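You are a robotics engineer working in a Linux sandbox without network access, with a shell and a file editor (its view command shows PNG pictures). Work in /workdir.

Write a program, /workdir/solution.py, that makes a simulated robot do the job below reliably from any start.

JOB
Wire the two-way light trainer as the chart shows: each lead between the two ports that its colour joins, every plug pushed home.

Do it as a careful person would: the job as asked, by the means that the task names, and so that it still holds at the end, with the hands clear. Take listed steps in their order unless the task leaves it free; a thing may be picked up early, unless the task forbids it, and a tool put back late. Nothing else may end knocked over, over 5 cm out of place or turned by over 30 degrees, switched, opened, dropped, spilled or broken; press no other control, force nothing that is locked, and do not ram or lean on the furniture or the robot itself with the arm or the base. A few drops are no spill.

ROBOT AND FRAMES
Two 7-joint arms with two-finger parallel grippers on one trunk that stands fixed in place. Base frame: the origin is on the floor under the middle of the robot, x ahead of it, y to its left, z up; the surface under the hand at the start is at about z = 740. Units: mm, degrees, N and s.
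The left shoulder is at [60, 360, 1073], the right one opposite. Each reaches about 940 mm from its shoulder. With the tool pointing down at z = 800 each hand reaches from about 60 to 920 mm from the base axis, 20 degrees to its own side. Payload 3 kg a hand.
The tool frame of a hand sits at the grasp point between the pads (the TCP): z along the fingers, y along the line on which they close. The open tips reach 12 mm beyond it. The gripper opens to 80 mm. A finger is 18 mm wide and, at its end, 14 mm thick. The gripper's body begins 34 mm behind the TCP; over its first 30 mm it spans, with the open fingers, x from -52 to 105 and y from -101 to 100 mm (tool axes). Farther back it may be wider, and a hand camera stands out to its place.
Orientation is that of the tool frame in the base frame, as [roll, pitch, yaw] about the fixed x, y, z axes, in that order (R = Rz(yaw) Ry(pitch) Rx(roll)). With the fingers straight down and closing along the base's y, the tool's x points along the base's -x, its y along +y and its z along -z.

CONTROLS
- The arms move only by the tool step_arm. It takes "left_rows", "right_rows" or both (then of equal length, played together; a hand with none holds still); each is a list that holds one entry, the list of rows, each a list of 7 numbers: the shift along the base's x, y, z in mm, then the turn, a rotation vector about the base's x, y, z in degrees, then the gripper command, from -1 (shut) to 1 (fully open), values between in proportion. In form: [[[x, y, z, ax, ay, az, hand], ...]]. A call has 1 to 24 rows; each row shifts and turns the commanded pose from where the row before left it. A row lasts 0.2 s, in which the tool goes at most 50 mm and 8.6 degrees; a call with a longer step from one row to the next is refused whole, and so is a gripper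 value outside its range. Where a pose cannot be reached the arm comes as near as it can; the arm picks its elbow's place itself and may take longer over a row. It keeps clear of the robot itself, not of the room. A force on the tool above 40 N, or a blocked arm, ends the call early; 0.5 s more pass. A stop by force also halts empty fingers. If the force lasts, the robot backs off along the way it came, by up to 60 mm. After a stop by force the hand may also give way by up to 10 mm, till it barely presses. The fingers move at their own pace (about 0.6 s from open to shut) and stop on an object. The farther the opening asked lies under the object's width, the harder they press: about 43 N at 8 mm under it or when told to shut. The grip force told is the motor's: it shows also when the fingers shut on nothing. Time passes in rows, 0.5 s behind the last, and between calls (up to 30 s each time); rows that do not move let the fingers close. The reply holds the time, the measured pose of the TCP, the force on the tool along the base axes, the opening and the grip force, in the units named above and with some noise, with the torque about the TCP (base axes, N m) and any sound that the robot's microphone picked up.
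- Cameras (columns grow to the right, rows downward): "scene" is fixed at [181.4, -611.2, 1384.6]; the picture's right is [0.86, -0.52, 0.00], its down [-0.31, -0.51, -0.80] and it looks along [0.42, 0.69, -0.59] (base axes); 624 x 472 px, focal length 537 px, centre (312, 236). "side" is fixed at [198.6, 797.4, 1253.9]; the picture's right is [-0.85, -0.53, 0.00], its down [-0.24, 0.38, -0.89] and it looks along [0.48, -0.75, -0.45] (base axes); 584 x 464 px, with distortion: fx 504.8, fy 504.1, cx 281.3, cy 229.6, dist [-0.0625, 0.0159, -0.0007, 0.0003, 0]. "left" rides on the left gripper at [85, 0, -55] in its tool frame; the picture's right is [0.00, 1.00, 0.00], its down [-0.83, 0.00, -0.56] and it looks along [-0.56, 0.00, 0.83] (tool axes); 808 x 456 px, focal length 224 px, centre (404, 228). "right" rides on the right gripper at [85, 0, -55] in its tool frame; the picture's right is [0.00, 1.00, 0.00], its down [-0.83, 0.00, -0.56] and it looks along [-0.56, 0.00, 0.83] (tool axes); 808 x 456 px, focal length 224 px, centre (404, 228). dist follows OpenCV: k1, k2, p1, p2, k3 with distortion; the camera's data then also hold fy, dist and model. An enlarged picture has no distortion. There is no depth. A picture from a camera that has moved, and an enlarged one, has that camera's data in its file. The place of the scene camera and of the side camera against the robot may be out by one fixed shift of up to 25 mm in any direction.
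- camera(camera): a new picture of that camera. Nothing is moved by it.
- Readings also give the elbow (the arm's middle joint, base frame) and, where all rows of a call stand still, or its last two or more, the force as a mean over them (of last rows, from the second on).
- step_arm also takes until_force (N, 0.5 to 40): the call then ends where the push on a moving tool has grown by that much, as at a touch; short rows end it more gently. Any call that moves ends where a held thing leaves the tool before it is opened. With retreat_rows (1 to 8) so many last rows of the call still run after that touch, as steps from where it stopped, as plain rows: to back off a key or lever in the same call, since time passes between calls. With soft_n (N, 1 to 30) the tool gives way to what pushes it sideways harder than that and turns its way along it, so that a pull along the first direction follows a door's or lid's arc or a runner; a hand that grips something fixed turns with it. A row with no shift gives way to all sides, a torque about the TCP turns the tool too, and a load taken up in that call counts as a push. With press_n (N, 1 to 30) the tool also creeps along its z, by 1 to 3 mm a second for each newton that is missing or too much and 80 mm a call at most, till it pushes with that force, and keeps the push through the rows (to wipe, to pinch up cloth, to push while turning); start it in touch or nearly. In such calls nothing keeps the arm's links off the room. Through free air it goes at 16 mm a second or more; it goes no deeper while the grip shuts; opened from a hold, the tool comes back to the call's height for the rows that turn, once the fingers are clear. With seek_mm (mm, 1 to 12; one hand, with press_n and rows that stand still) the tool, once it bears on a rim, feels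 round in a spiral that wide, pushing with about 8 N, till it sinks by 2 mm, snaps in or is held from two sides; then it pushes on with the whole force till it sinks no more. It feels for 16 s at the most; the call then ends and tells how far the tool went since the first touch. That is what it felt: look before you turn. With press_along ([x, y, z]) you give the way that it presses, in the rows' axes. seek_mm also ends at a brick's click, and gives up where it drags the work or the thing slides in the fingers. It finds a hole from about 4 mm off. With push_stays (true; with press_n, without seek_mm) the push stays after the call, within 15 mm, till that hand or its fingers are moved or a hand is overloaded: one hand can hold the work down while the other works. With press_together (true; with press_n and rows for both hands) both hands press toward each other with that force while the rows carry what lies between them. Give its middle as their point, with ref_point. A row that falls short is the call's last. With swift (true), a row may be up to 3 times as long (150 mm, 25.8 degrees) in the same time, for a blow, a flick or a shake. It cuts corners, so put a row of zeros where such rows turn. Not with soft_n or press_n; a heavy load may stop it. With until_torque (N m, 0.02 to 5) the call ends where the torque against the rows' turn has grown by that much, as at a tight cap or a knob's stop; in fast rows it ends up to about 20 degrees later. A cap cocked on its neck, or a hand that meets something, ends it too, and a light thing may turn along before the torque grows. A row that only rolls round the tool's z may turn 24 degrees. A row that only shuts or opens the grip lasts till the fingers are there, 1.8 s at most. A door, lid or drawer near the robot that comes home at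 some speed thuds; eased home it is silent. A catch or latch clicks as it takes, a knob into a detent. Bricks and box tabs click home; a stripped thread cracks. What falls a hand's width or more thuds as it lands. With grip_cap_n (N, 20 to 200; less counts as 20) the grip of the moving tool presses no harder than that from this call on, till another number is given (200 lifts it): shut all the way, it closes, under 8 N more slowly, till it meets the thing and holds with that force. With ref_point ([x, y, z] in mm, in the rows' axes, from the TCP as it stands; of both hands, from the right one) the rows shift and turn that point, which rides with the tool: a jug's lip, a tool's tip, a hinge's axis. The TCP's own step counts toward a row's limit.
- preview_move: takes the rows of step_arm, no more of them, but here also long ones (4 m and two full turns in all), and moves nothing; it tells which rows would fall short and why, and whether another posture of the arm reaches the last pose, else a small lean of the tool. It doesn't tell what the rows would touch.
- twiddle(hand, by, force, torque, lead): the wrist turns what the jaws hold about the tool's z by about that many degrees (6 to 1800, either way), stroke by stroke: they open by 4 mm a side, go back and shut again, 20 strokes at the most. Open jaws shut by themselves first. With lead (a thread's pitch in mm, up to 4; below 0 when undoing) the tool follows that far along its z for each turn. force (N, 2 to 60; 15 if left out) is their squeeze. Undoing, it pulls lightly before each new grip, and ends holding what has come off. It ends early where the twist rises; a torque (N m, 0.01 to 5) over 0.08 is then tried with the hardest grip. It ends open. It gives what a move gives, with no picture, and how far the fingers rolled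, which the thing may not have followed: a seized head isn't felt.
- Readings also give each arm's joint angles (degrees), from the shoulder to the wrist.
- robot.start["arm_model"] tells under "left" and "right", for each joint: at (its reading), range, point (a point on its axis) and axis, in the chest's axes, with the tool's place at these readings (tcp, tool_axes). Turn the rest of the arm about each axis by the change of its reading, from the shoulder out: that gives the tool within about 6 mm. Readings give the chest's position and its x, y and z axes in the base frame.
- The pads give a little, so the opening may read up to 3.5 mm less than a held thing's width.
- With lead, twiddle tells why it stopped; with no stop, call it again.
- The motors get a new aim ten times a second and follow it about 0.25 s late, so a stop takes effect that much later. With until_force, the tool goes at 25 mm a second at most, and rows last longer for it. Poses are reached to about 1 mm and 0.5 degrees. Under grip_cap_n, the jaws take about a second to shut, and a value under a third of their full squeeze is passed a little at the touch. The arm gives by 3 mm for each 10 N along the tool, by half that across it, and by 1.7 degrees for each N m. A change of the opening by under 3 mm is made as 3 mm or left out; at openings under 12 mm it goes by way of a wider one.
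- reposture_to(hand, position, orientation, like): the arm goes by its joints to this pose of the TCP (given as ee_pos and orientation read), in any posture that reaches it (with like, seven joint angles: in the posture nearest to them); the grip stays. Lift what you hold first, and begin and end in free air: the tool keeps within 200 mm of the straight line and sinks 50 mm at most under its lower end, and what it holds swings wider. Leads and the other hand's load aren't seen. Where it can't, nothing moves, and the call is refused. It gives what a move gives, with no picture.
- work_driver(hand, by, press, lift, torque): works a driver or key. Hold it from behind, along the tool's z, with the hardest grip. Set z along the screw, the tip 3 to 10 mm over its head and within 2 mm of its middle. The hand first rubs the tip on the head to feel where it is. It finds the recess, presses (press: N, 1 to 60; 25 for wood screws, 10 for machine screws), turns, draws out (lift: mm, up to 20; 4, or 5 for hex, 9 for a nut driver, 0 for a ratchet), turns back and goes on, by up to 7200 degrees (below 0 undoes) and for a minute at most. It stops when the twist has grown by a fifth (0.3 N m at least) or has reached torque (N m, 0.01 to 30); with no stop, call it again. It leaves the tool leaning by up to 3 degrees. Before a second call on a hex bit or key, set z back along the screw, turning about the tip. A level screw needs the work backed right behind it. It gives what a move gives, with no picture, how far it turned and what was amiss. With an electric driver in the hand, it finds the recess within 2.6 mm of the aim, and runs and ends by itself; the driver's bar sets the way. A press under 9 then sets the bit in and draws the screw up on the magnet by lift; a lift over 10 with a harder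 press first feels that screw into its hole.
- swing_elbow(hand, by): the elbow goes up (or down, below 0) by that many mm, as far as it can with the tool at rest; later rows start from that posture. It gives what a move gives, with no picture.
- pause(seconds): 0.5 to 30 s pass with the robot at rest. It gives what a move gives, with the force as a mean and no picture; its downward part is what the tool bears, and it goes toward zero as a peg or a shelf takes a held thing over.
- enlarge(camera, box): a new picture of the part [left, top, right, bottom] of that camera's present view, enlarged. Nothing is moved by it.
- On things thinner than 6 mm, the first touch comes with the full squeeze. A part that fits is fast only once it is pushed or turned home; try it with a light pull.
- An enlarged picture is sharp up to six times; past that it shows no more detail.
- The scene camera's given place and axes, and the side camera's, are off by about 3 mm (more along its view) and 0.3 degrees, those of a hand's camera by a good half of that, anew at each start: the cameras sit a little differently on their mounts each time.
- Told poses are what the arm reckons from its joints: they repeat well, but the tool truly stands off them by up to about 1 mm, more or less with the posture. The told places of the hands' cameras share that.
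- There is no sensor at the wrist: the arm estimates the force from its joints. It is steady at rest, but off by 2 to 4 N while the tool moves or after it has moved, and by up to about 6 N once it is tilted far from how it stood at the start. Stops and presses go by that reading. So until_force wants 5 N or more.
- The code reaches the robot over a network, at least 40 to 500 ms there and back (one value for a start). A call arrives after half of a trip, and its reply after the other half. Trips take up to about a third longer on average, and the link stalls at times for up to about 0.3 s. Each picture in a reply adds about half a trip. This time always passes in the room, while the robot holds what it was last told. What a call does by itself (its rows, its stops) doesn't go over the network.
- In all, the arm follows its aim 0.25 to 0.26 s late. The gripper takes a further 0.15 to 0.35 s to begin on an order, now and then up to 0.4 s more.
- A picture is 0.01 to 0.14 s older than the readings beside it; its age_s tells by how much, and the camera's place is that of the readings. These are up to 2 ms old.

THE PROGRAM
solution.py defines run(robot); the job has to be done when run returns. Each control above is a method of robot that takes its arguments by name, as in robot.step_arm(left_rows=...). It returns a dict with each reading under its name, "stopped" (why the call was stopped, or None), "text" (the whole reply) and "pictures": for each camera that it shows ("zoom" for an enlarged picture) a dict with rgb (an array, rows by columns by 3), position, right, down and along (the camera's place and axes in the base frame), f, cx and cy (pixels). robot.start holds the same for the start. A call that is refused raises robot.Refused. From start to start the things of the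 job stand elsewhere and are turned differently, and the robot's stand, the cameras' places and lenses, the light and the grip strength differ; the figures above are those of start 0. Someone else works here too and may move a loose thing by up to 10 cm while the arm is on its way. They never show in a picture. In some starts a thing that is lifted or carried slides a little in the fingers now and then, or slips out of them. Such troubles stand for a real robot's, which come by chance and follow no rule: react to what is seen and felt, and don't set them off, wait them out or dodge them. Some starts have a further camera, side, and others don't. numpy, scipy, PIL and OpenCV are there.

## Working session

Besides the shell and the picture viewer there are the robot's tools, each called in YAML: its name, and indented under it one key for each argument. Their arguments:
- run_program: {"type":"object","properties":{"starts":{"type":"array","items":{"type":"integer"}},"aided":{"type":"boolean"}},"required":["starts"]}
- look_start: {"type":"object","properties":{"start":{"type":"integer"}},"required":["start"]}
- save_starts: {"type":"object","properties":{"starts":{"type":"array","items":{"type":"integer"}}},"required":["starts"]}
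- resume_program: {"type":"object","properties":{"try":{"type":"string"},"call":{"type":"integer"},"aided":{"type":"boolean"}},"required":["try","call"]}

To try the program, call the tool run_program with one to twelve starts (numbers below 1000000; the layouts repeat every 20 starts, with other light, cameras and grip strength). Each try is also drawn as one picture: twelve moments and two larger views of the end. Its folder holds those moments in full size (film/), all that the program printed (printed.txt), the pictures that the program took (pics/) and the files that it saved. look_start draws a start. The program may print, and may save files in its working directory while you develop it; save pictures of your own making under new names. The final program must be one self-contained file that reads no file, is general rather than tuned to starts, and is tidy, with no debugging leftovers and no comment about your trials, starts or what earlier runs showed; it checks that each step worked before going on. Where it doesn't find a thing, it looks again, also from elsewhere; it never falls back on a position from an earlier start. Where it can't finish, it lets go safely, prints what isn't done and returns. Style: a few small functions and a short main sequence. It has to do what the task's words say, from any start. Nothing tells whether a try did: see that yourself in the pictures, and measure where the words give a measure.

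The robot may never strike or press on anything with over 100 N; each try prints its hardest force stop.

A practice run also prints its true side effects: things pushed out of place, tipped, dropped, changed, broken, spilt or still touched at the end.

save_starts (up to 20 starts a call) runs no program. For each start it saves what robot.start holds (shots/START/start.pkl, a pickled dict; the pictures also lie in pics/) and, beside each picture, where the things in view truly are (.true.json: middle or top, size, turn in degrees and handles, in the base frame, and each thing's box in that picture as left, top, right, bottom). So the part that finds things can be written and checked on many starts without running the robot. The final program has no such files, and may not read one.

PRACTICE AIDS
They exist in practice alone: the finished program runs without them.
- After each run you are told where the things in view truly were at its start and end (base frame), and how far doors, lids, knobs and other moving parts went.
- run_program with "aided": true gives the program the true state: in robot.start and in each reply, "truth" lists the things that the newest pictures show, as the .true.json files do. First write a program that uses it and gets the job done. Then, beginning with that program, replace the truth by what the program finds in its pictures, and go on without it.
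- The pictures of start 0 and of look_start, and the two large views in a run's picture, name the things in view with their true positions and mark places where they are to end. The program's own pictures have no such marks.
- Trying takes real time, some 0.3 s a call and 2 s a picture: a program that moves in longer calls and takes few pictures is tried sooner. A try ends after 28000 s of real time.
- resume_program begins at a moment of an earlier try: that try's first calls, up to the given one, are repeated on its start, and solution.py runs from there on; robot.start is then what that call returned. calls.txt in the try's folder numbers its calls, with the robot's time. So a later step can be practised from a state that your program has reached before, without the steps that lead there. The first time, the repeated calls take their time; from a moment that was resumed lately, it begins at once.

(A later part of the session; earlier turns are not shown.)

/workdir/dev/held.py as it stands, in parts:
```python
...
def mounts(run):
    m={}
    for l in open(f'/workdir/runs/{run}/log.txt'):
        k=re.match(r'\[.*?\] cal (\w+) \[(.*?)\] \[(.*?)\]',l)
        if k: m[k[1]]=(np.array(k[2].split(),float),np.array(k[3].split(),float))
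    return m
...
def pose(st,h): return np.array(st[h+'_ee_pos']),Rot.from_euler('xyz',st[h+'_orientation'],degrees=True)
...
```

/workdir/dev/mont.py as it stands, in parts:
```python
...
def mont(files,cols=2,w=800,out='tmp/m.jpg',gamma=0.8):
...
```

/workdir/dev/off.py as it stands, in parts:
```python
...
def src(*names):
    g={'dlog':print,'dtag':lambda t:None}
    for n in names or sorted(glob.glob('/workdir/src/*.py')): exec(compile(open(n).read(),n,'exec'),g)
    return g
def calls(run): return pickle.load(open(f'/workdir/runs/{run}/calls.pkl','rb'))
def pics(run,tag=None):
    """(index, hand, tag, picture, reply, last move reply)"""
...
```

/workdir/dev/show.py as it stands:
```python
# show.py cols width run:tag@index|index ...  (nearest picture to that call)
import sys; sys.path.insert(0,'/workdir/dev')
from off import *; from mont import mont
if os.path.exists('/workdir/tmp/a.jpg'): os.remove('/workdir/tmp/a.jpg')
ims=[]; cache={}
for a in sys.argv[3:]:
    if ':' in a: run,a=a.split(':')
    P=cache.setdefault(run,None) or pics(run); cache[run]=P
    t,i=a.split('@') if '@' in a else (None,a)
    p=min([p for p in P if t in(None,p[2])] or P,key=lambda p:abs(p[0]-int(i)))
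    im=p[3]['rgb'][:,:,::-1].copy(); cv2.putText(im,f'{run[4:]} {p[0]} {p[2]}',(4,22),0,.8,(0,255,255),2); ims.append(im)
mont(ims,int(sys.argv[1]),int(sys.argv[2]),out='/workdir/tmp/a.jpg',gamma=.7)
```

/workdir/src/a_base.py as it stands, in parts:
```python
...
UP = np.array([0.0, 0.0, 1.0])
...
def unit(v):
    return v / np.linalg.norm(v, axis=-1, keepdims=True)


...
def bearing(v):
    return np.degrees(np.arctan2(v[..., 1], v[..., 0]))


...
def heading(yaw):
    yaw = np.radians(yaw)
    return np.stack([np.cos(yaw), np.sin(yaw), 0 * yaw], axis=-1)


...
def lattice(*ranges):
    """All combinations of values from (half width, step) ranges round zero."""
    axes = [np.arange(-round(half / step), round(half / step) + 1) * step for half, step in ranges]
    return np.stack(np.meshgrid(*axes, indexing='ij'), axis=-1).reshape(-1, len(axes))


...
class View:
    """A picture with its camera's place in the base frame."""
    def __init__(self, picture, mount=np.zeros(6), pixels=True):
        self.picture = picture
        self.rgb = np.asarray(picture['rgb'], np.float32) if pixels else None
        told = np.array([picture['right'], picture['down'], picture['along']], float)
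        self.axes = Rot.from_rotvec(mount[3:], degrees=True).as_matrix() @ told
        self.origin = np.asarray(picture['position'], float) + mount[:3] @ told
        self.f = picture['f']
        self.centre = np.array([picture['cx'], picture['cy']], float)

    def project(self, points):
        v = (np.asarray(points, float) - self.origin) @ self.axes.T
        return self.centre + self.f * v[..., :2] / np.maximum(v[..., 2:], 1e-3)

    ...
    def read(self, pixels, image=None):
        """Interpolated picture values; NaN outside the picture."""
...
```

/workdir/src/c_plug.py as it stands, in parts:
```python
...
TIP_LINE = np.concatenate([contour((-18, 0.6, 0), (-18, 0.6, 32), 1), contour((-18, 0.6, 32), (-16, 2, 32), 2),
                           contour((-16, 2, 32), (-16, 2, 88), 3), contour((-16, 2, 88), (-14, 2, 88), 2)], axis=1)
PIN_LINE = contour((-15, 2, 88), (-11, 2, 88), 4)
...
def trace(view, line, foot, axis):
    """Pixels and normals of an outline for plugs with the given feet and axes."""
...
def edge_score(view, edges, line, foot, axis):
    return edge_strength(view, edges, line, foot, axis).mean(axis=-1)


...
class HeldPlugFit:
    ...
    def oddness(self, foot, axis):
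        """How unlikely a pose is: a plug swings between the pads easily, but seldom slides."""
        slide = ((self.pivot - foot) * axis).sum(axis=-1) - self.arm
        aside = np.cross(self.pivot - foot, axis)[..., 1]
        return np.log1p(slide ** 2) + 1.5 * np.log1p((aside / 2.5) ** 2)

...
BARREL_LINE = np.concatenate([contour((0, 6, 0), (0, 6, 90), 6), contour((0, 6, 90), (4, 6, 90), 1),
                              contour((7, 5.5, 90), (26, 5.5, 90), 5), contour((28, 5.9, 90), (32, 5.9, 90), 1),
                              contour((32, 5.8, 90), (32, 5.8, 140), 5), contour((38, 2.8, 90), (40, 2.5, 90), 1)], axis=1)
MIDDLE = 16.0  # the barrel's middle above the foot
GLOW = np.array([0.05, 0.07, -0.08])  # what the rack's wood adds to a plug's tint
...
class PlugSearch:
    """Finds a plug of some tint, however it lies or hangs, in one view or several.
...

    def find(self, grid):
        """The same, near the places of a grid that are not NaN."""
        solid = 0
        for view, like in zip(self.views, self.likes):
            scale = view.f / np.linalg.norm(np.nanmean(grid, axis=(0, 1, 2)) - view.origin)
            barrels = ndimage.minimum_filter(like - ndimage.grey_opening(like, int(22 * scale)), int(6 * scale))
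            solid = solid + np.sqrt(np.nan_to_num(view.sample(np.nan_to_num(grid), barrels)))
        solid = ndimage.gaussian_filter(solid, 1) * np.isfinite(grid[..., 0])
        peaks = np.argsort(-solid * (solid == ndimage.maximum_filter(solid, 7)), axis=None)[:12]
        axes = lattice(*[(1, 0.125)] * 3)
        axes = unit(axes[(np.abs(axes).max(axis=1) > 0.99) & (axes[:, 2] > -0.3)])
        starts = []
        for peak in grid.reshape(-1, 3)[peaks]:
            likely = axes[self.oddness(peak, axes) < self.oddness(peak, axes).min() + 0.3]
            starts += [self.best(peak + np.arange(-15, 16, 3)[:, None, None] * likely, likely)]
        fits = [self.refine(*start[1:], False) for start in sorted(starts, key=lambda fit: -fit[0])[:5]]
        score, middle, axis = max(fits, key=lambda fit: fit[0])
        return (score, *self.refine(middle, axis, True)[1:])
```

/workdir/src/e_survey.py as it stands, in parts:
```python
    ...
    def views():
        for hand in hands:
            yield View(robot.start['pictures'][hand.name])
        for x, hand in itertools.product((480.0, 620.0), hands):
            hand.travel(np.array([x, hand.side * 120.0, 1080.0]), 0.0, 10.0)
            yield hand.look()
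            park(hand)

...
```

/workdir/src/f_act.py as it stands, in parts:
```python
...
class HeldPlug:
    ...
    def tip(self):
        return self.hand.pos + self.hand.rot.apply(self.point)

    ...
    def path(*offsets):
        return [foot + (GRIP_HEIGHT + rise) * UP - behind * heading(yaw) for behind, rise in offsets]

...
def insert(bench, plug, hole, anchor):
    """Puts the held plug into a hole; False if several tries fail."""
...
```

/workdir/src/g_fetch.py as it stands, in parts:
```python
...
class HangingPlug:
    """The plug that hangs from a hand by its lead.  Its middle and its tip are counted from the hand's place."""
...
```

View /workdir/tmp/a.jpg

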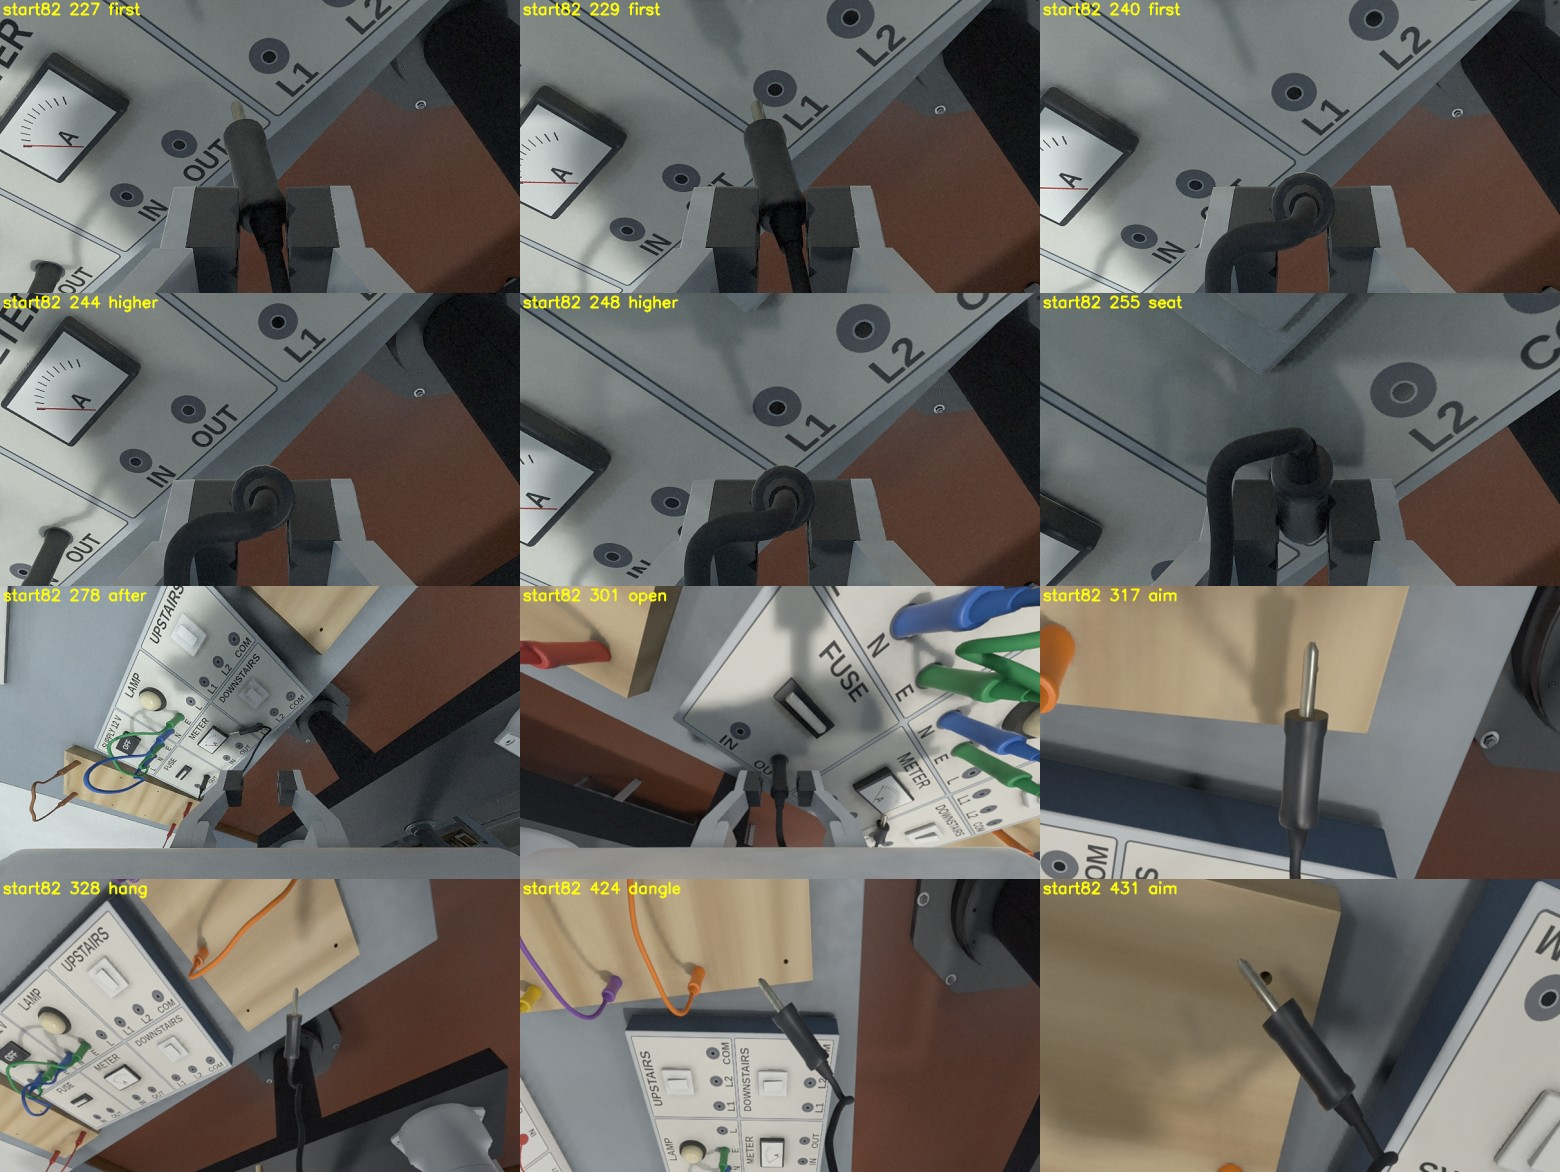

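```bash
cd /workdir && grep -n 'hangs\|aimed\|stands\|trouble\|slid' runs/054_start78/log.txt | cut -c1-150; cat dev/fit_test.py; ls tmp/*.pkl; python3 dev/show.py 4 400 054_start82:317 323 336 343 351 357 431 437 458 465 486 493 2>&1 | tail -2; cat dev/off.py
```

```text
154:[460 1149.2] note trouble the plug slipped out of the fingers
159:[472 1179.6] note stands [-1.2  0.2  0. ] 0.74 True True
164:[487 1222.6] note hangs 0.63 [   5.9    28.04 -215.18] 16.59 -5.52
165:[491 1232.7] note hangs 0.64 [   5.86   26.58 -211.16] 16.93 -4.94
166:[494 1244.7] note aimed [   9.04   25.93 -200.8 ] 6.42
167:[500 1261.2] note stands [6.6 4.  0. ] 0.37 False False
168:[504 1272.1] note hangs 0.72 [  -6.05   21.7  -195.68] 10.96 47.13
169:[507 1284.7] note aimed [ -12.99   26.21 -198.66] 6.51
170:[513 1300.8] note stands [1.2 4.  0. ] 0.18 False False
171:[517 1313.0] note hangs 0.51 [  39.45   20.82 -211.23] 8.15 124.65
172:[520 1323.9] note aimed [  24.68    7.77 -186.09] 11.37
173:[526 1343.4] note stands [ 2.  -2.8  0. ] 0.36 False False
174:[530 1354.7] note hangs 0.60 [  11.87   27.39 -212.97] 17.33 -5.22
175:[533 1367.0] note aimed [  10.76   31.01 -223.95] 16.70
176:[539 1384.4] note stands [-3.  3.  0.] 0.41 False False
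177:[543 1395.6] note hangs 0.62 [ -22.54   18.44 -193.76] 7.69 113.29
178:[546 1407.8] note aimed [ -24.63   18.41 -198.26] 6.77
179:[552 1422.8] note stands [-0.8  4.4  0. ] 0.17 False False
187:[574 1485.8] note trouble the fallen plug did not go into the rack
192:[586 1514.7] note stands [ 3.  -1.8  0. ] 0.18 False False
193:[588 1518.4] note stands [-1.2  3.8  0. ] 0.22 False False
194:[590 1523.5] note stands [-1.2 -3.8  0. ] 0.19 False False
195:[593 1531.3] note stands [2.8 3.4 0. ] 0.19 False False
196:[595 1536.2] note stands [-1.   0.2  0. ] 0.74 True True
202:[610 1581.3] note hangs 0.78 [   7.95  -22.96 -200.57] 10.47 -102.71
203:[614 1593.1] note hangs 0.77 [  22.42    4.47 -200.73] 10.93 -103.62
204:[617 1605.1] note aimed [  21.54    2.72 -196.63] 11.78
205:[623 1621.9] note stands [-2.4 -2.6  0. ] 0.20 False False
206:[627 1632.7] note hangs 0.77 [  16.92   -9.36 -199.05] 10.83 -110.45
207:[630 1644.2] note aimed [  18.74  -15.23 -196.6 ] 11.03
208:[636 1660.6] note stands [-4.2  2.2  0. ] 0.30 False True
209:[640 1671.2] note hangs 0.86 [  18.83    7.87 -200.02] 10.38 -112.99
210:[643 1683.3] note aimed [  21.52    2.89 -197.19] 11.67
211:[649 1700.1] note stands [-3.   1.6  0. ] 0.61 True True
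# builds (once) and evaluates held-plug pairs with truth
import sys; sys.path.insert(0,'/workdir/dev')
from held import *
import multiprocessing as mp
g=src(); g['dlog']=lambda *a:None; globals().update(g)
def build(runs):
    D=[]
    for run in runs:
        M=mounts(run); P=pics(run); prev=None
        for a,b in zip(P,P[1:]):
            if (a[2],b[2]) in(('first','second'),('t1','t2')):
                h=b[1]; views=[]
                for p in(a,b):
                    pos,rot=pose(p[5],h); v=View(p[3],M[h][0],False); views.append((p[3],rot.inv().apply(v.origin-pos),rot.inv().apply(v.axes)))
                tp=true_plug(b[4].get('truth') or b[5].get('truth') or [],pos)
                T=None
                if tp and np.linalg.norm(tp[1]-pos)<32:
                    ax=rot.inv().apply(tp[2]); T=(tp[0],rot.inv().apply(tp[1]-29*tp[2]-pos),np.degrees(np.arctan2(-ax[0],-ax[2])))
                D.append((run,b[0],views,T))
    return D
def mk(d):
    out=[]
    for p,o,ax in d[2]:
        v=View(p); v.origin,v.axes=o,ax; out.append(v)
    return out
def one(k):
    d=D[k]; t0=time.time(); V=mk(d); f=HeldPlugFit(V,np.array([0,0,28.5]),0.0)
    return k,f.tip,f.swing,f.quality,f.pin_quality,time.time()-t0,f.pose(f.best)[1]
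if __name__=='__main__':
    if sys.argv[1]=='build':
        D=build([os.path.basename(d) for a in sys.argv[3:] for d in sorted(glob.glob(f'/workdir/runs/{a}*'))]); pickle.dump(D,open(f'/workdir/tmp/{sys.argv[2]}.pkl','wb')); print(len(D),sum(d[3] is not None for d in D)); sys.exit()
    D=pickle.load(open(f'/workdir/tmp/{sys.argv[1]}.pkl','rb'))[::int(sys.argv[2])]
    R=mp.Pool(2).map(one,range(len(D))); E=[]; bad=[]
    for k,tip,sw,q,pq,t,ax in R:
        T=D[k][3]
        if T is None or abs(T[2])>60:
            if T is None and (q<0.55): bad.append((k,f'{D[k][0][4:]}@{D[k][1]}|s{sw:.0f} q{q:.2f}/{pq:.2f}'))
            continue
        s=unit(T[1]-D[k][2][0][1]); e=tip-T[1]; E.append([T[2],sw-T[2],e@np.cross([0,1,0],s),e@s,e[0],q,pq,t])
        if abs(sw-T[2])>4.5 or abs(E[-1][2])>2.7 or q<0.55 or abs(E[-1][3])>3.5: bad.append((k,f'{D[k][0][4:]}@{D[k][1]}|s{sw:.0f}/{T[2]:.0f} q{q:.2f}/{pq:.2f}|a{E[-1][2]:.1f} d{E[-1][3]:.1f}'))
    E=np.array(E)
    for lo,hi in((-60,-15),(-15,-6),(-6,6),(6,18),(18,32),(32,60)):
        e=E[(E[:,0]>lo)&(E[:,0]<=hi)]
        if len(e): print((lo,hi),len(e),'median',np.median(e[:,1:],0),'mad',1.5*np.median(abs(e[:,1:5]-np.median(e[:,1:5],0)),0))
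    print(len(bad),'bad of',len(D))
    if bad: grid([overlay(g,mk(D[k])[1],R[k][1],R[k][6],lines=('FOOT_LINE','TIP_LINE'),half=110,k=0.85,text=t) for k,t in bad[:20]],10)
tmp/colours.pkl
tmp/drops.pkl
tmp/hang.pkl
tmp/hang2_035.pkl
tmp/hang2_037.pkl
tmp/piv.pkl
tmp/std.pkl
import pickle,glob,cv2,numpy as np,sys,os
np.set_printoptions(precision=2,suppress=True,linewidth=200)
def src(*names):
    g={'dlog':print,'dtag':lambda t:None}
    for n in names or sorted(glob.glob('/workdir/src/*.py')): exec(compile(open(n).read(),n,'exec'),g)
    return g
def calls(run): return pickle.load(open(f'/workdir/runs/{run}/calls.pkl','rb'))
def pics(run,tag=None):
    """(index, hand, tag, picture, reply, last move reply)"""
    out=[]; last=None
    files=sorted((f for f in glob.glob(f'/workdir/runs/{run}/pics/*.png') if not os.path.basename(f).startswith('000_')),key=lambda f:int(os.path.basename(f).split('_')[0]))
    C=calls(run); idx=[i for i,c in enumerate(C) if c[0] in('camera','enlarge')]; files=dict(zip(idx[::-1],files[::-1]))
    for i,(name,k,r,t) in enumerate(C):
        if 'left_ee_pos' in r and name not in('camera','enlarge'): last=r
        if name in('camera','enlarge') and (tag is None or t.startswith(tag)):
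            c,p=next(iter(r['pictures'].items())); p=dict(p)
            f=files[i]; assert f.endswith(c+'.png')
            if not os.path.exists(f): continue
            p['rgb']=cv2.imread(f)[:,:,::-1].copy()
            out.append((i,k['camera'],t,p,r,last))
    return out
```

View /workdir/tmp/a.jpg

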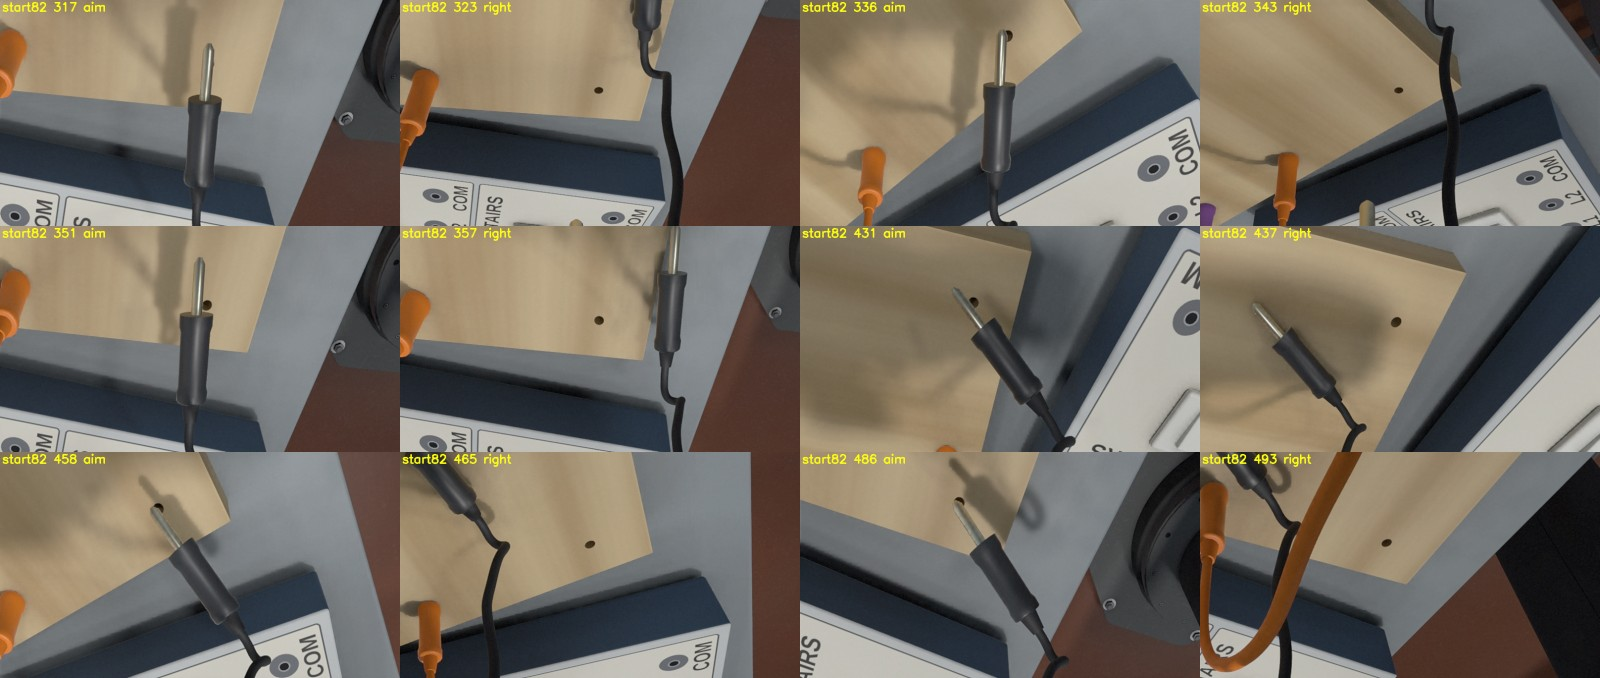

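```bash
cd /workdir && cat dev/held.py | head -30; cat dev/e18.py; cat > dev/aimed.py <<'E'
import sys,re; sys.path.insert(0,'/workdir/dev')
from held import *; from mont import mont
g=src(); g['dlog']=lambda *a:None; globals().update(g)
ims=[]
for run in sys.argv[1:]:
    P={p[0]:p for p in pics(run)}; L=open(f'/workdir/runs/{run}/log.txt').read()
    M={h:np.array(m.split(),float) for h,m in re.findall(r'cal (\w+) \[([^\]]*)\]',L)}
    C=calls(run); st=C[0][2]
    for i,t,tilt in re.findall(r'\[(\d+) [\d.]+\] note aimed \[([^\]]*)\] ([\d.]+)',L):
        p=P[int(i)]; h=p[1]; pos,rot=pose(p[5],h); p0,r0=pose(st,h)
        place=pos+rot.apply(r0.inv().apply(st['pictures'][h]['position']-p0))
        v=View({**p[3],'position':place},M[h]); tip=pos+np.array(t.split(),float)
        im=p[3]['rgb'][:,:,::-1].copy(); x,y=v.project(tip).astype(int)
        cv2.circle(im,(int(x),int(y)),3,(0,0,255),-1)
        s=unit(tip-v.origin); sc=v.f/np.linalg.norm(tip-v.origin)
        im=np.pad(im,((150,300),(150,150),(0,0)))[y+150-60:y+150+300,x:x+300].copy()
        cv2.putText(im,f'{run[-2:]} {i} z{tip[2]-pos[2]:.0f} t{float(tilt):.0f} s{np.degrees(np.arccos(-s[2])):.0f} {sc:.1f}',(4,18),0,.55,(0,255,255),2); ims.append(im)
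mont(ims,6,260,out='/workdir/tmp/a.jpg',gamma=.8)
E
python3 dev/aimed.py 054_start82 054_start78
```

```text
import sys,time,re; sys.path.insert(0,'/workdir/dev')
from off import *; from viz import *
from scipy.spatial.transform import Rotation as Rot
def mounts(run):
    m={}
    for l in open(f'/workdir/runs/{run}/log.txt'):
        k=re.match(r'\[.*?\] cal (\w+) \[(.*?)\] \[(.*?)\]',l)
        if k: m[k[1]]=(np.array(k[2].split(),float),np.array(k[3].split(),float))
    return m
def true_plug(truth,pos):
    P=[x for x in truth if x['name'].endswith('plug')]
    if not P: return None
    p=min(P,key=lambda x:np.linalg.norm(np.array(x['centre'])-pos)); c=np.array(p['centre'])
    if np.linalg.norm(c-pos)>70: return None
    L=[x for x in truth if x['name']==p['name'].replace('plug','lead')]
    ax=np.array([0,0,1.])
    if L:
        k=np.array(L[0]['corners']); k=k[np.argmin(np.linalg.norm(k-c,axis=1))]; ax=(k-c)/np.linalg.norm(k-c)
        h=np.linalg.norm(ax[:2])
        if h>0.03: t=np.radians(p['tilt']); ax=np.r_[ax[:2]/h*np.sin(t),np.cos(t)]
    return p['name'][:-5],c,ax,p['tilt']
def pose(st,h): return np.array(st[h+'_ee_pos']),Rot.from_euler('xyz',st[h+'_orientation'],degrees=True)
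def pairs(run):
    M=mounts(run); P=pics(run); z=np.mean([m[1][2] for m in M.values()])
    for a,b in zip(P,P[1:]):
        if a[2]=='first' and b[2]=='second': yield run,b[0],b[1],a,b,M[b[1]][0],z

# ---- dev: rerack leads straight from the racks
def run(robot):
    global find_standing_plug
    hands = [Hand(robot, 'left'), Hand(robot, 'right')]
    bench = survey(robot, hands)
    rng = np.random.default_rng(int(abs(bench.trainer[0]) * 1000 + bench.hands[0].white[0] * 100))
    real = HangingPlug.follow
    def follow(self):
        real(self)
        T = [t for t in self.hand.robot.calls[-1][2].get('truth', []) if t['name'] == name[0] + ' plug' and np.linalg.norm(t['centre'] - self.hand.pos) > 60]
        if T: dlog('true', T[0]['centre'] - self.hand.pos, T[0]['tilt'], self.hand.pos + self.middle - 5 * self.axis - T[0]['centre'])
        if not swings:
            for k in range(6):
                real(self); swings.append(self.view.project(self.hand.pos + self.tip) / 4.6)
            dlog('swing', (np.array(swings) - np.mean(swings, axis=0)).T.round(1).ravel())
    swings = []
    HangingPlug.follow = follow
    name = ['']
    for k in rng.permutation(8)[:3]:
        lead, = [l for l in bench.leads if 16 + 2 * k in l.holes]
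        name[0] = 'red green black brown blue orange purple yellow'.split()[k]
        swings.clear()
        hole = 16 + 2 * k + rng.integers(2)
        lead.holes, lead.lost = frozenset([hole]), bench.holes[hole ^ 1]
        try:
            rerack(bench, lead); print(name[0], [stands_in(bench, lead, h) for h in lead.holes])
        except Trouble as t:
            print(name[0], t); break
```

View /workdir/tmp/a.jpg

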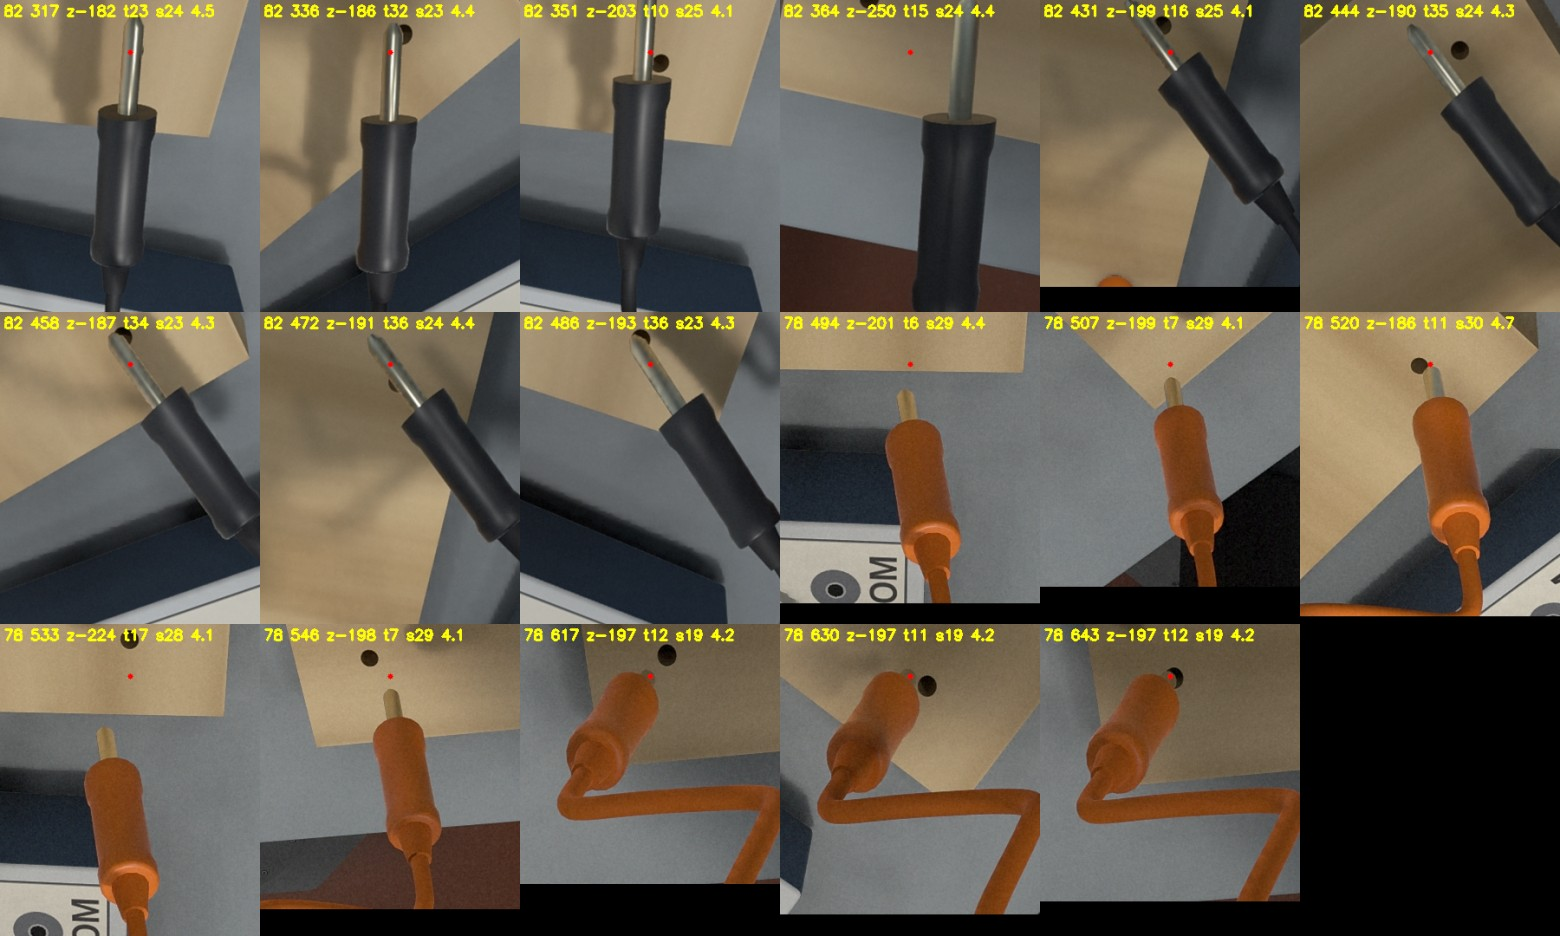

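```bash
cd /workdir && python3 - <<'E'
import re
p='src/c_plug.py'; s=open(p).read()
s=s.replace("""MIDDLE = 16.0  # the barrel's middle""","""WHOLE_LINE = np.concatenate([BARREL_LINE, TIP_LINE, PIN_LINE], axis=1)
MIDDLE = 16.0  # the barrel's middle""")
s=s.replace("""    def find(self, grid):
        \"\"\"The same, near the places""","""    def whole(self, middle, axis):
        \"\"\"The pose near that one whose outline fits best with its pin, however far the plug tips to or from the camera.\"\"\"
        view = self.views[0]
        sight = unit(middle - view.origin)
        across = unit(np.cross(sight, axis))
        for edges, ranges in ((self.edges[0], ((1.6, 0.8), (10, 0.8), (24, 12), (4, 4), (60, 7.5))),
                              (self.edges[0], ((0.6, 0.3), (1, 0.5), (12, 4), (3, 1.5), (8, 2))),
                              (self.edges[1], ((0.3, 0.15), (0.6, 0.2), (6, 2), (1, 1), (3, 1)))):
            q = lattice(*ranges)
            middles = middle + q[:, :3] @ [across, np.cross(across, sight), sight]
            axes = Rot.from_rotvec(q[:, 3:] @ [sight, across], degrees=True).apply(axis)
            scores = edge_score(view, edges[0], WHOLE_LINE, middles - MIDDLE * axes, axes) - 0.2 * self.oddness(middles, axes)
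            middle, axis = middles[scores.argmax()], axes[scores.argmax()]
        return scores.max(), middle, axis

    def find(self, grid):
        \"\"\"The same, near the places""")
open(p,'w').write(s)
E
cat > dev/aimed2.py <<'E'
import sys,re; sys.path.insert(0,'/workdir/dev')
from held import *; from mont import mont
import multiprocessing as mp, types
g=src(); g['dlog']=lambda *a:None; globals().update(g)
J=[]
for run in sys.argv[1:]:
    P={p[0]:p for p in pics(run,'aim')}; L=open(f'/workdir/runs/{run}/log.txt').read()
    M={h:np.array(m.split(),float) for h,m in re.findall(r'cal (\w+) \[([^\]]*)\]',L)}
    C=calls(run); st=C[0][2]
    for i,t,tilt in re.findall(r'\[(\d+) [\d.]+\] note aimed \[([^\]]*)\] ([\d.]+)',L):
        p=P[int(i)]; h=p[1]; pos,rot=pose(p[5],h); p0,r0=pose(st,h)
        place=pos+rot.apply(r0.inv().apply(st['pictures'][h]['position']-p0))
        az=float(re.findall(r'note hangs .* (\S+)\n',L[:L.index(f'[{i} ')])[-1]); yaw=bearing(rot.apply([0,1,0]))-90
        tl=np.radians(float(tilt)); ax=np.sin(tl)*heading(yaw+az)+np.cos(tl)*UP
        J.append((run,i,{**p[3],'position':place},M[h],pos,pos+np.array(t.split(),float),ax,p[4].get('truth')))
def one(j):
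    run,i,pic,m,pos,tip,ax,truth=j; v=View(pic,m); t0=time.time()
    hp=HangingPlug.__new__(HangingPlug); hp.hand=types.SimpleNamespace(pos=pos)
    s=PlugSearch([v],np.ones(3)*150,np.zeros(3),[],hp.oddness)
    sc,mid,a=s.whole(tip+34*ax,ax); new=mid-34*a
    im=pic['rgb'][:,:,::-1].copy()
    for q in trace(v,WHOLE_LINE,mid-16*a,a)[0]: cv2.circle(im,tuple(int(k) for k in q),1,(0,255,0),-1)
    x,y=v.project(tip).astype(int); cv2.circle(im,(int(x),int(y)),3,(0,0,255),-1)
    im=np.pad(im,((150,300),(150,150),(0,0)))[y+150-80:y+150+280,x:x+300].copy()
    cv2.putText(im,f'{run[-2:]} {i} z{new[2]-pos[2]:.0f} t{np.degrees(np.arccos(a[2])):.0f} q{sc:.2f} {time.time()-t0:.1f}s',(4,18),0,.55,(0,255,255),2)
    return im
mont(mp.Pool(2).map(one,J),7,225,out='/workdir/tmp/a.jpg',gamma=.8)
E
grep -l 'note aimed' runs/04*/log.txt runs/05*/log.txt runs/038*/log.txt | xargs grep -c 'note aimed'; python3 dev/aimed2.py 054_start82 054_start78 $(grep -l 'note aimed' runs/041*/log.txt runs/050*/log.txt | cut -d/ -f2)
```

```text
runs/041_start46/log.txt:1
runs/050_start68/log.txt:1
runs/051_start58/log.txt:1
runs/054_start78/log.txt:8
runs/054_start82/log.txt:9
runs/038_start0/log.txt:2
runs/038_start1/log.txt:3
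runs/038_start12/log.txt:2
runs/038_start3/log.txt:8
runs/038_start9/log.txt:4
```

View /workdir/tmp/a.jpg

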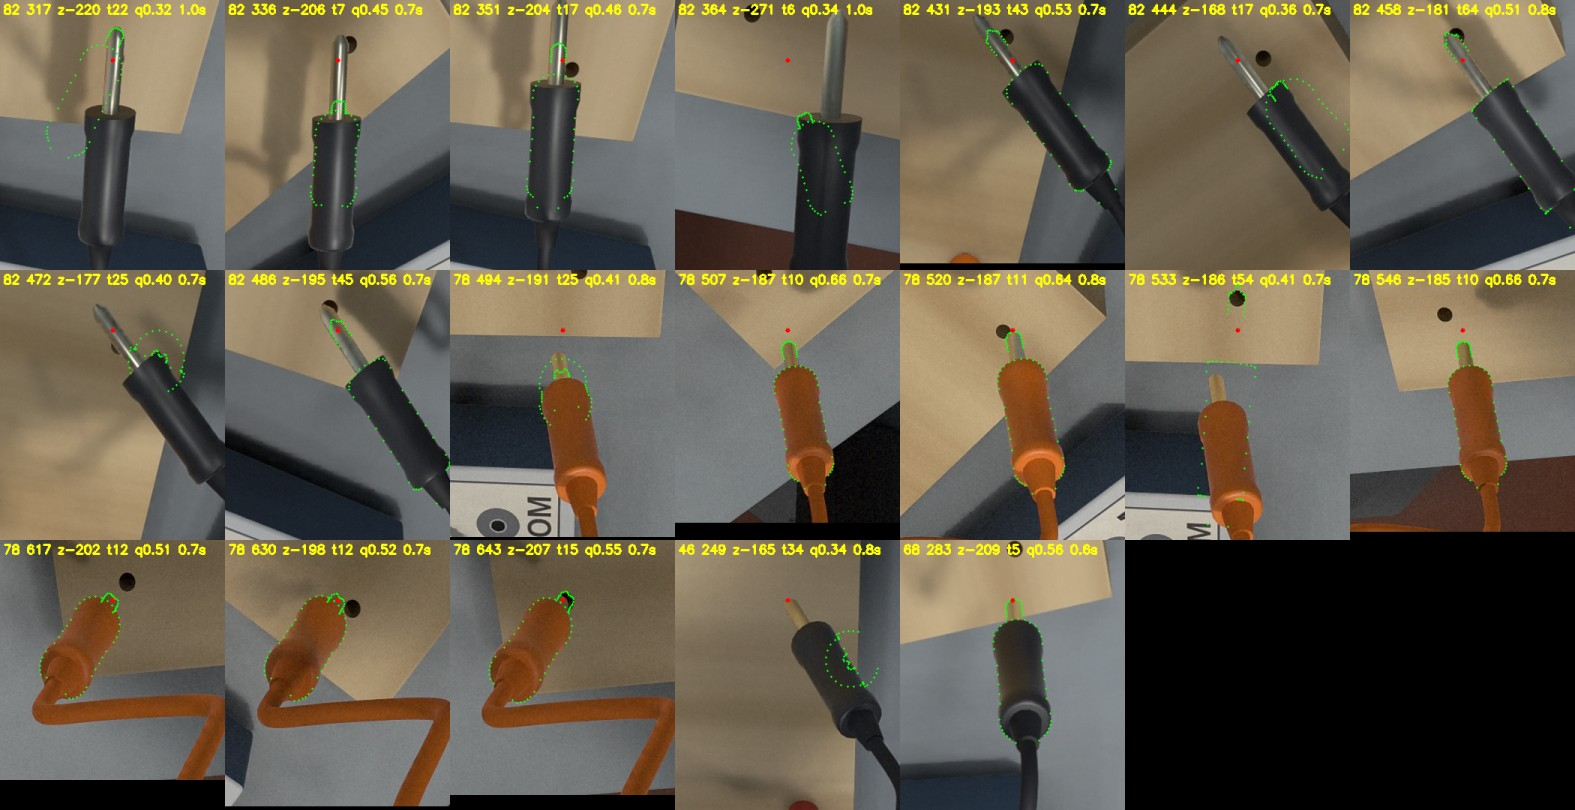

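```bash
cd /workdir && cat dev/snap.py; grep -h 'note aimed' runs/038*/log.txt runs/051*/log.txt | cut -c1-80 | head -24; nproc
```

```text
# snap.py run idx -> tmp/snap.py with restore(robot) giving the bench as it was at that call
import sys,base64,zlib; sys.path.insert(0,'/workdir/dev')
from miss import *
import risk
def snapshot(run,idx):
    P=pics(run); M=mounts(run); L=open(f'/workdir/runs/{run}/log.txt').read(); C=calls(run)
    cal=[p for p in P if p[2]=='cal']; V=lambda p:View(p[3],M[p[1]][0])
    white={p[1]:panel_white(V(p),M[p[1]][1]) for p in cal}
    def fine(v,T):
        e=edge_map(v,1.0); return max((T+[0,0,0,d] for d in np.arange(-.006,.0061,.001)),key=lambda q:edge_score(v,e,PORT_LINE,placed(PORTS,q),UP).sum())
    poses={n:fine(V([p for p in cal if p[1]==n][0]),M[n][1]) for n in M}
    face=np.median([face_print(V(p),poses[p[1]]) for p in cal],axis=0)
    T=(poses['left']+poses['right'])/2
    for m in re.finditer(r'\[(\d+) [\d.]+\] follow \[(.*?)\] (\S+)',L):
        if int(m[1])<=idx and float(m[3])>.14: T[:2]=np.array(m[2].split(),float)[:2]
    racks=[np.array(m.split(),float) for m in re.findall(r'\] rack \[(.*?)\]',L)][:2]; racks=[np.r_[r[:2],762,r[2]] for r in racks]; cols=[]
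    for p,r in zip([p for p in P if p[2]=='rack'],racks):
        cols+=list(tint(np.reshape([plug_colour(V(p),f) for f in placed(RACK_HOLES,r)],(-1,2,3)).mean(1),white[p[1]]))
    chart=np.array(re.findall(r'\] chart \S+ \[(.*?)\]',L)[-1].split(),float)
    W=[(10,11),(2,4),(6,13),(0,9),(1,3),(12,15),(5,8),(7,14)]; holes=[{16+2*i,17+2*i} for i in range(8)]; tw=[0.]*8
    ms=[m for m in risk.moves([run]) if m['i']<idx]; done=[int(x) for x in re.findall(r'\[(\d+) [\d.]+\] push',L)]
    for m,n in zip(ms,ms[1:]+[{'i':idx}]):
        k=[i for i,h in enumerate(holes) if m['h'][2] in h][0]
        if m['grip'] and m['grip'][0]>8:
            holes[k]={m['h'][2]}|({m['h'][1]} if any(m['i']<d<=n['i'] for d in done) else set()); tw[k]=m['v'][4]
    return dict(mount={n:M[n][0] for n in M},white=white,camera={n:hand_of(run,n).camera for n in M},face=face.astype(np.float32),T=T,racks=racks,chart=chart,W=W,holes=holes,cols=cols,tw=tw)
RESTORE='''
def restore(robot, S=None):
    import pickle, base64, zlib
    S = S or pickle.loads(zlib.decompress(base64.b64decode(SNAP)))
    robot.start = dict(robot.start); robot.start.setdefault('arm_model', S.get('arm_model'))
    if 'left' not in robot.start['pictures'] or 'rgb' not in robot.start['pictures']['left'] or 'right' not in robot.start['pictures']:
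        robot.start['pictures'] = {n: robot.camera(camera=n)['pictures'][n] for n in ('left', 'right')}
    hands = [Hand(robot, n) for n in ('left', 'right')]
    for h in hands:
        h.mount, h.white, h.camera = S['mount'][h.name], S['white'][h.name], S['camera'][h.name]
        h.eye = h.own(View(robot.start['pictures'][h.name])); h.opening = 0.0 if h.width < 14 else h.width
    leads = [Lead(p, h, c) for p, h, c in zip(S['W'], S['holes'], S['cols'])]
    for l, t in zip(leads, S['tw']): l.twist = t
    return Bench(hands, S['T'], S['face'], S['racks'], S['chart'], leads)
'''
if __name__=='__main__':
    S=snapshot(sys.argv[1],int(sys.argv[2])); print(S['T'],S['holes'])
    open('/workdir/tmp/snap.py','w').write('\nSNAP = %r\n'%base64.b64encode(zlib.compress(pickle.dumps(S)))+RESTORE)
[104 260.9] note aimed [  12.2     6.79 -220.38] 21.40
[189 465.3] note aimed [  31.56    5.36 -200.49] 24.62
[101 269.6] note aimed [  -6.79  -21.16 -201.98] 20.71
[359 919.0] note aimed [  16.79   -0.43 -195.69] 28.33
[372 961.8] note aimed [  12.85   14.15 -197.65] 31.32
[77 209.0] note aimed [ -18.79   -0.1  -215.37] 25.79
[214 548.9] note aimed [ -27.49  -11.82 -215.64] 28.94
[74 200.9] note aimed [  20.17   13.47 -219.37] 24.17
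[210 526.3] note aimed [   1.08   -7.07 -215.21] 20.19
[223 561.5] note aimed [   6.86   -2.14 -216.01] 20.25
[236 598.1] note aimed [  -6.17   -4.32 -216.73] 20.07
[249 633.6] note aimed [   2.83   -5.4  -216.42] 19.75
[262 669.9] note aimed [   8.04    5.8  -218.85] 20.78
[362 916.8] note aimed [  -5.54   -6.29 -231.6 ] 20.84
[375 952.7] note aimed [ -10.27   -2.49 -231.18] 21.84
[215 526.6] note aimed [   9.42  -17.37 -205.78] 23.54
[228 563.5] note aimed [  21.15   -4.74 -208.49] 22.28
[241 601.1] note aimed [  -8.69  -18.74 -204.29] 20.98
[490 1189.4] note aimed [   1.9    17.52 -206.98] 20.26
[134 333.9] note aimed [   6.61  -13.06 -213.97] 18.76
2
```

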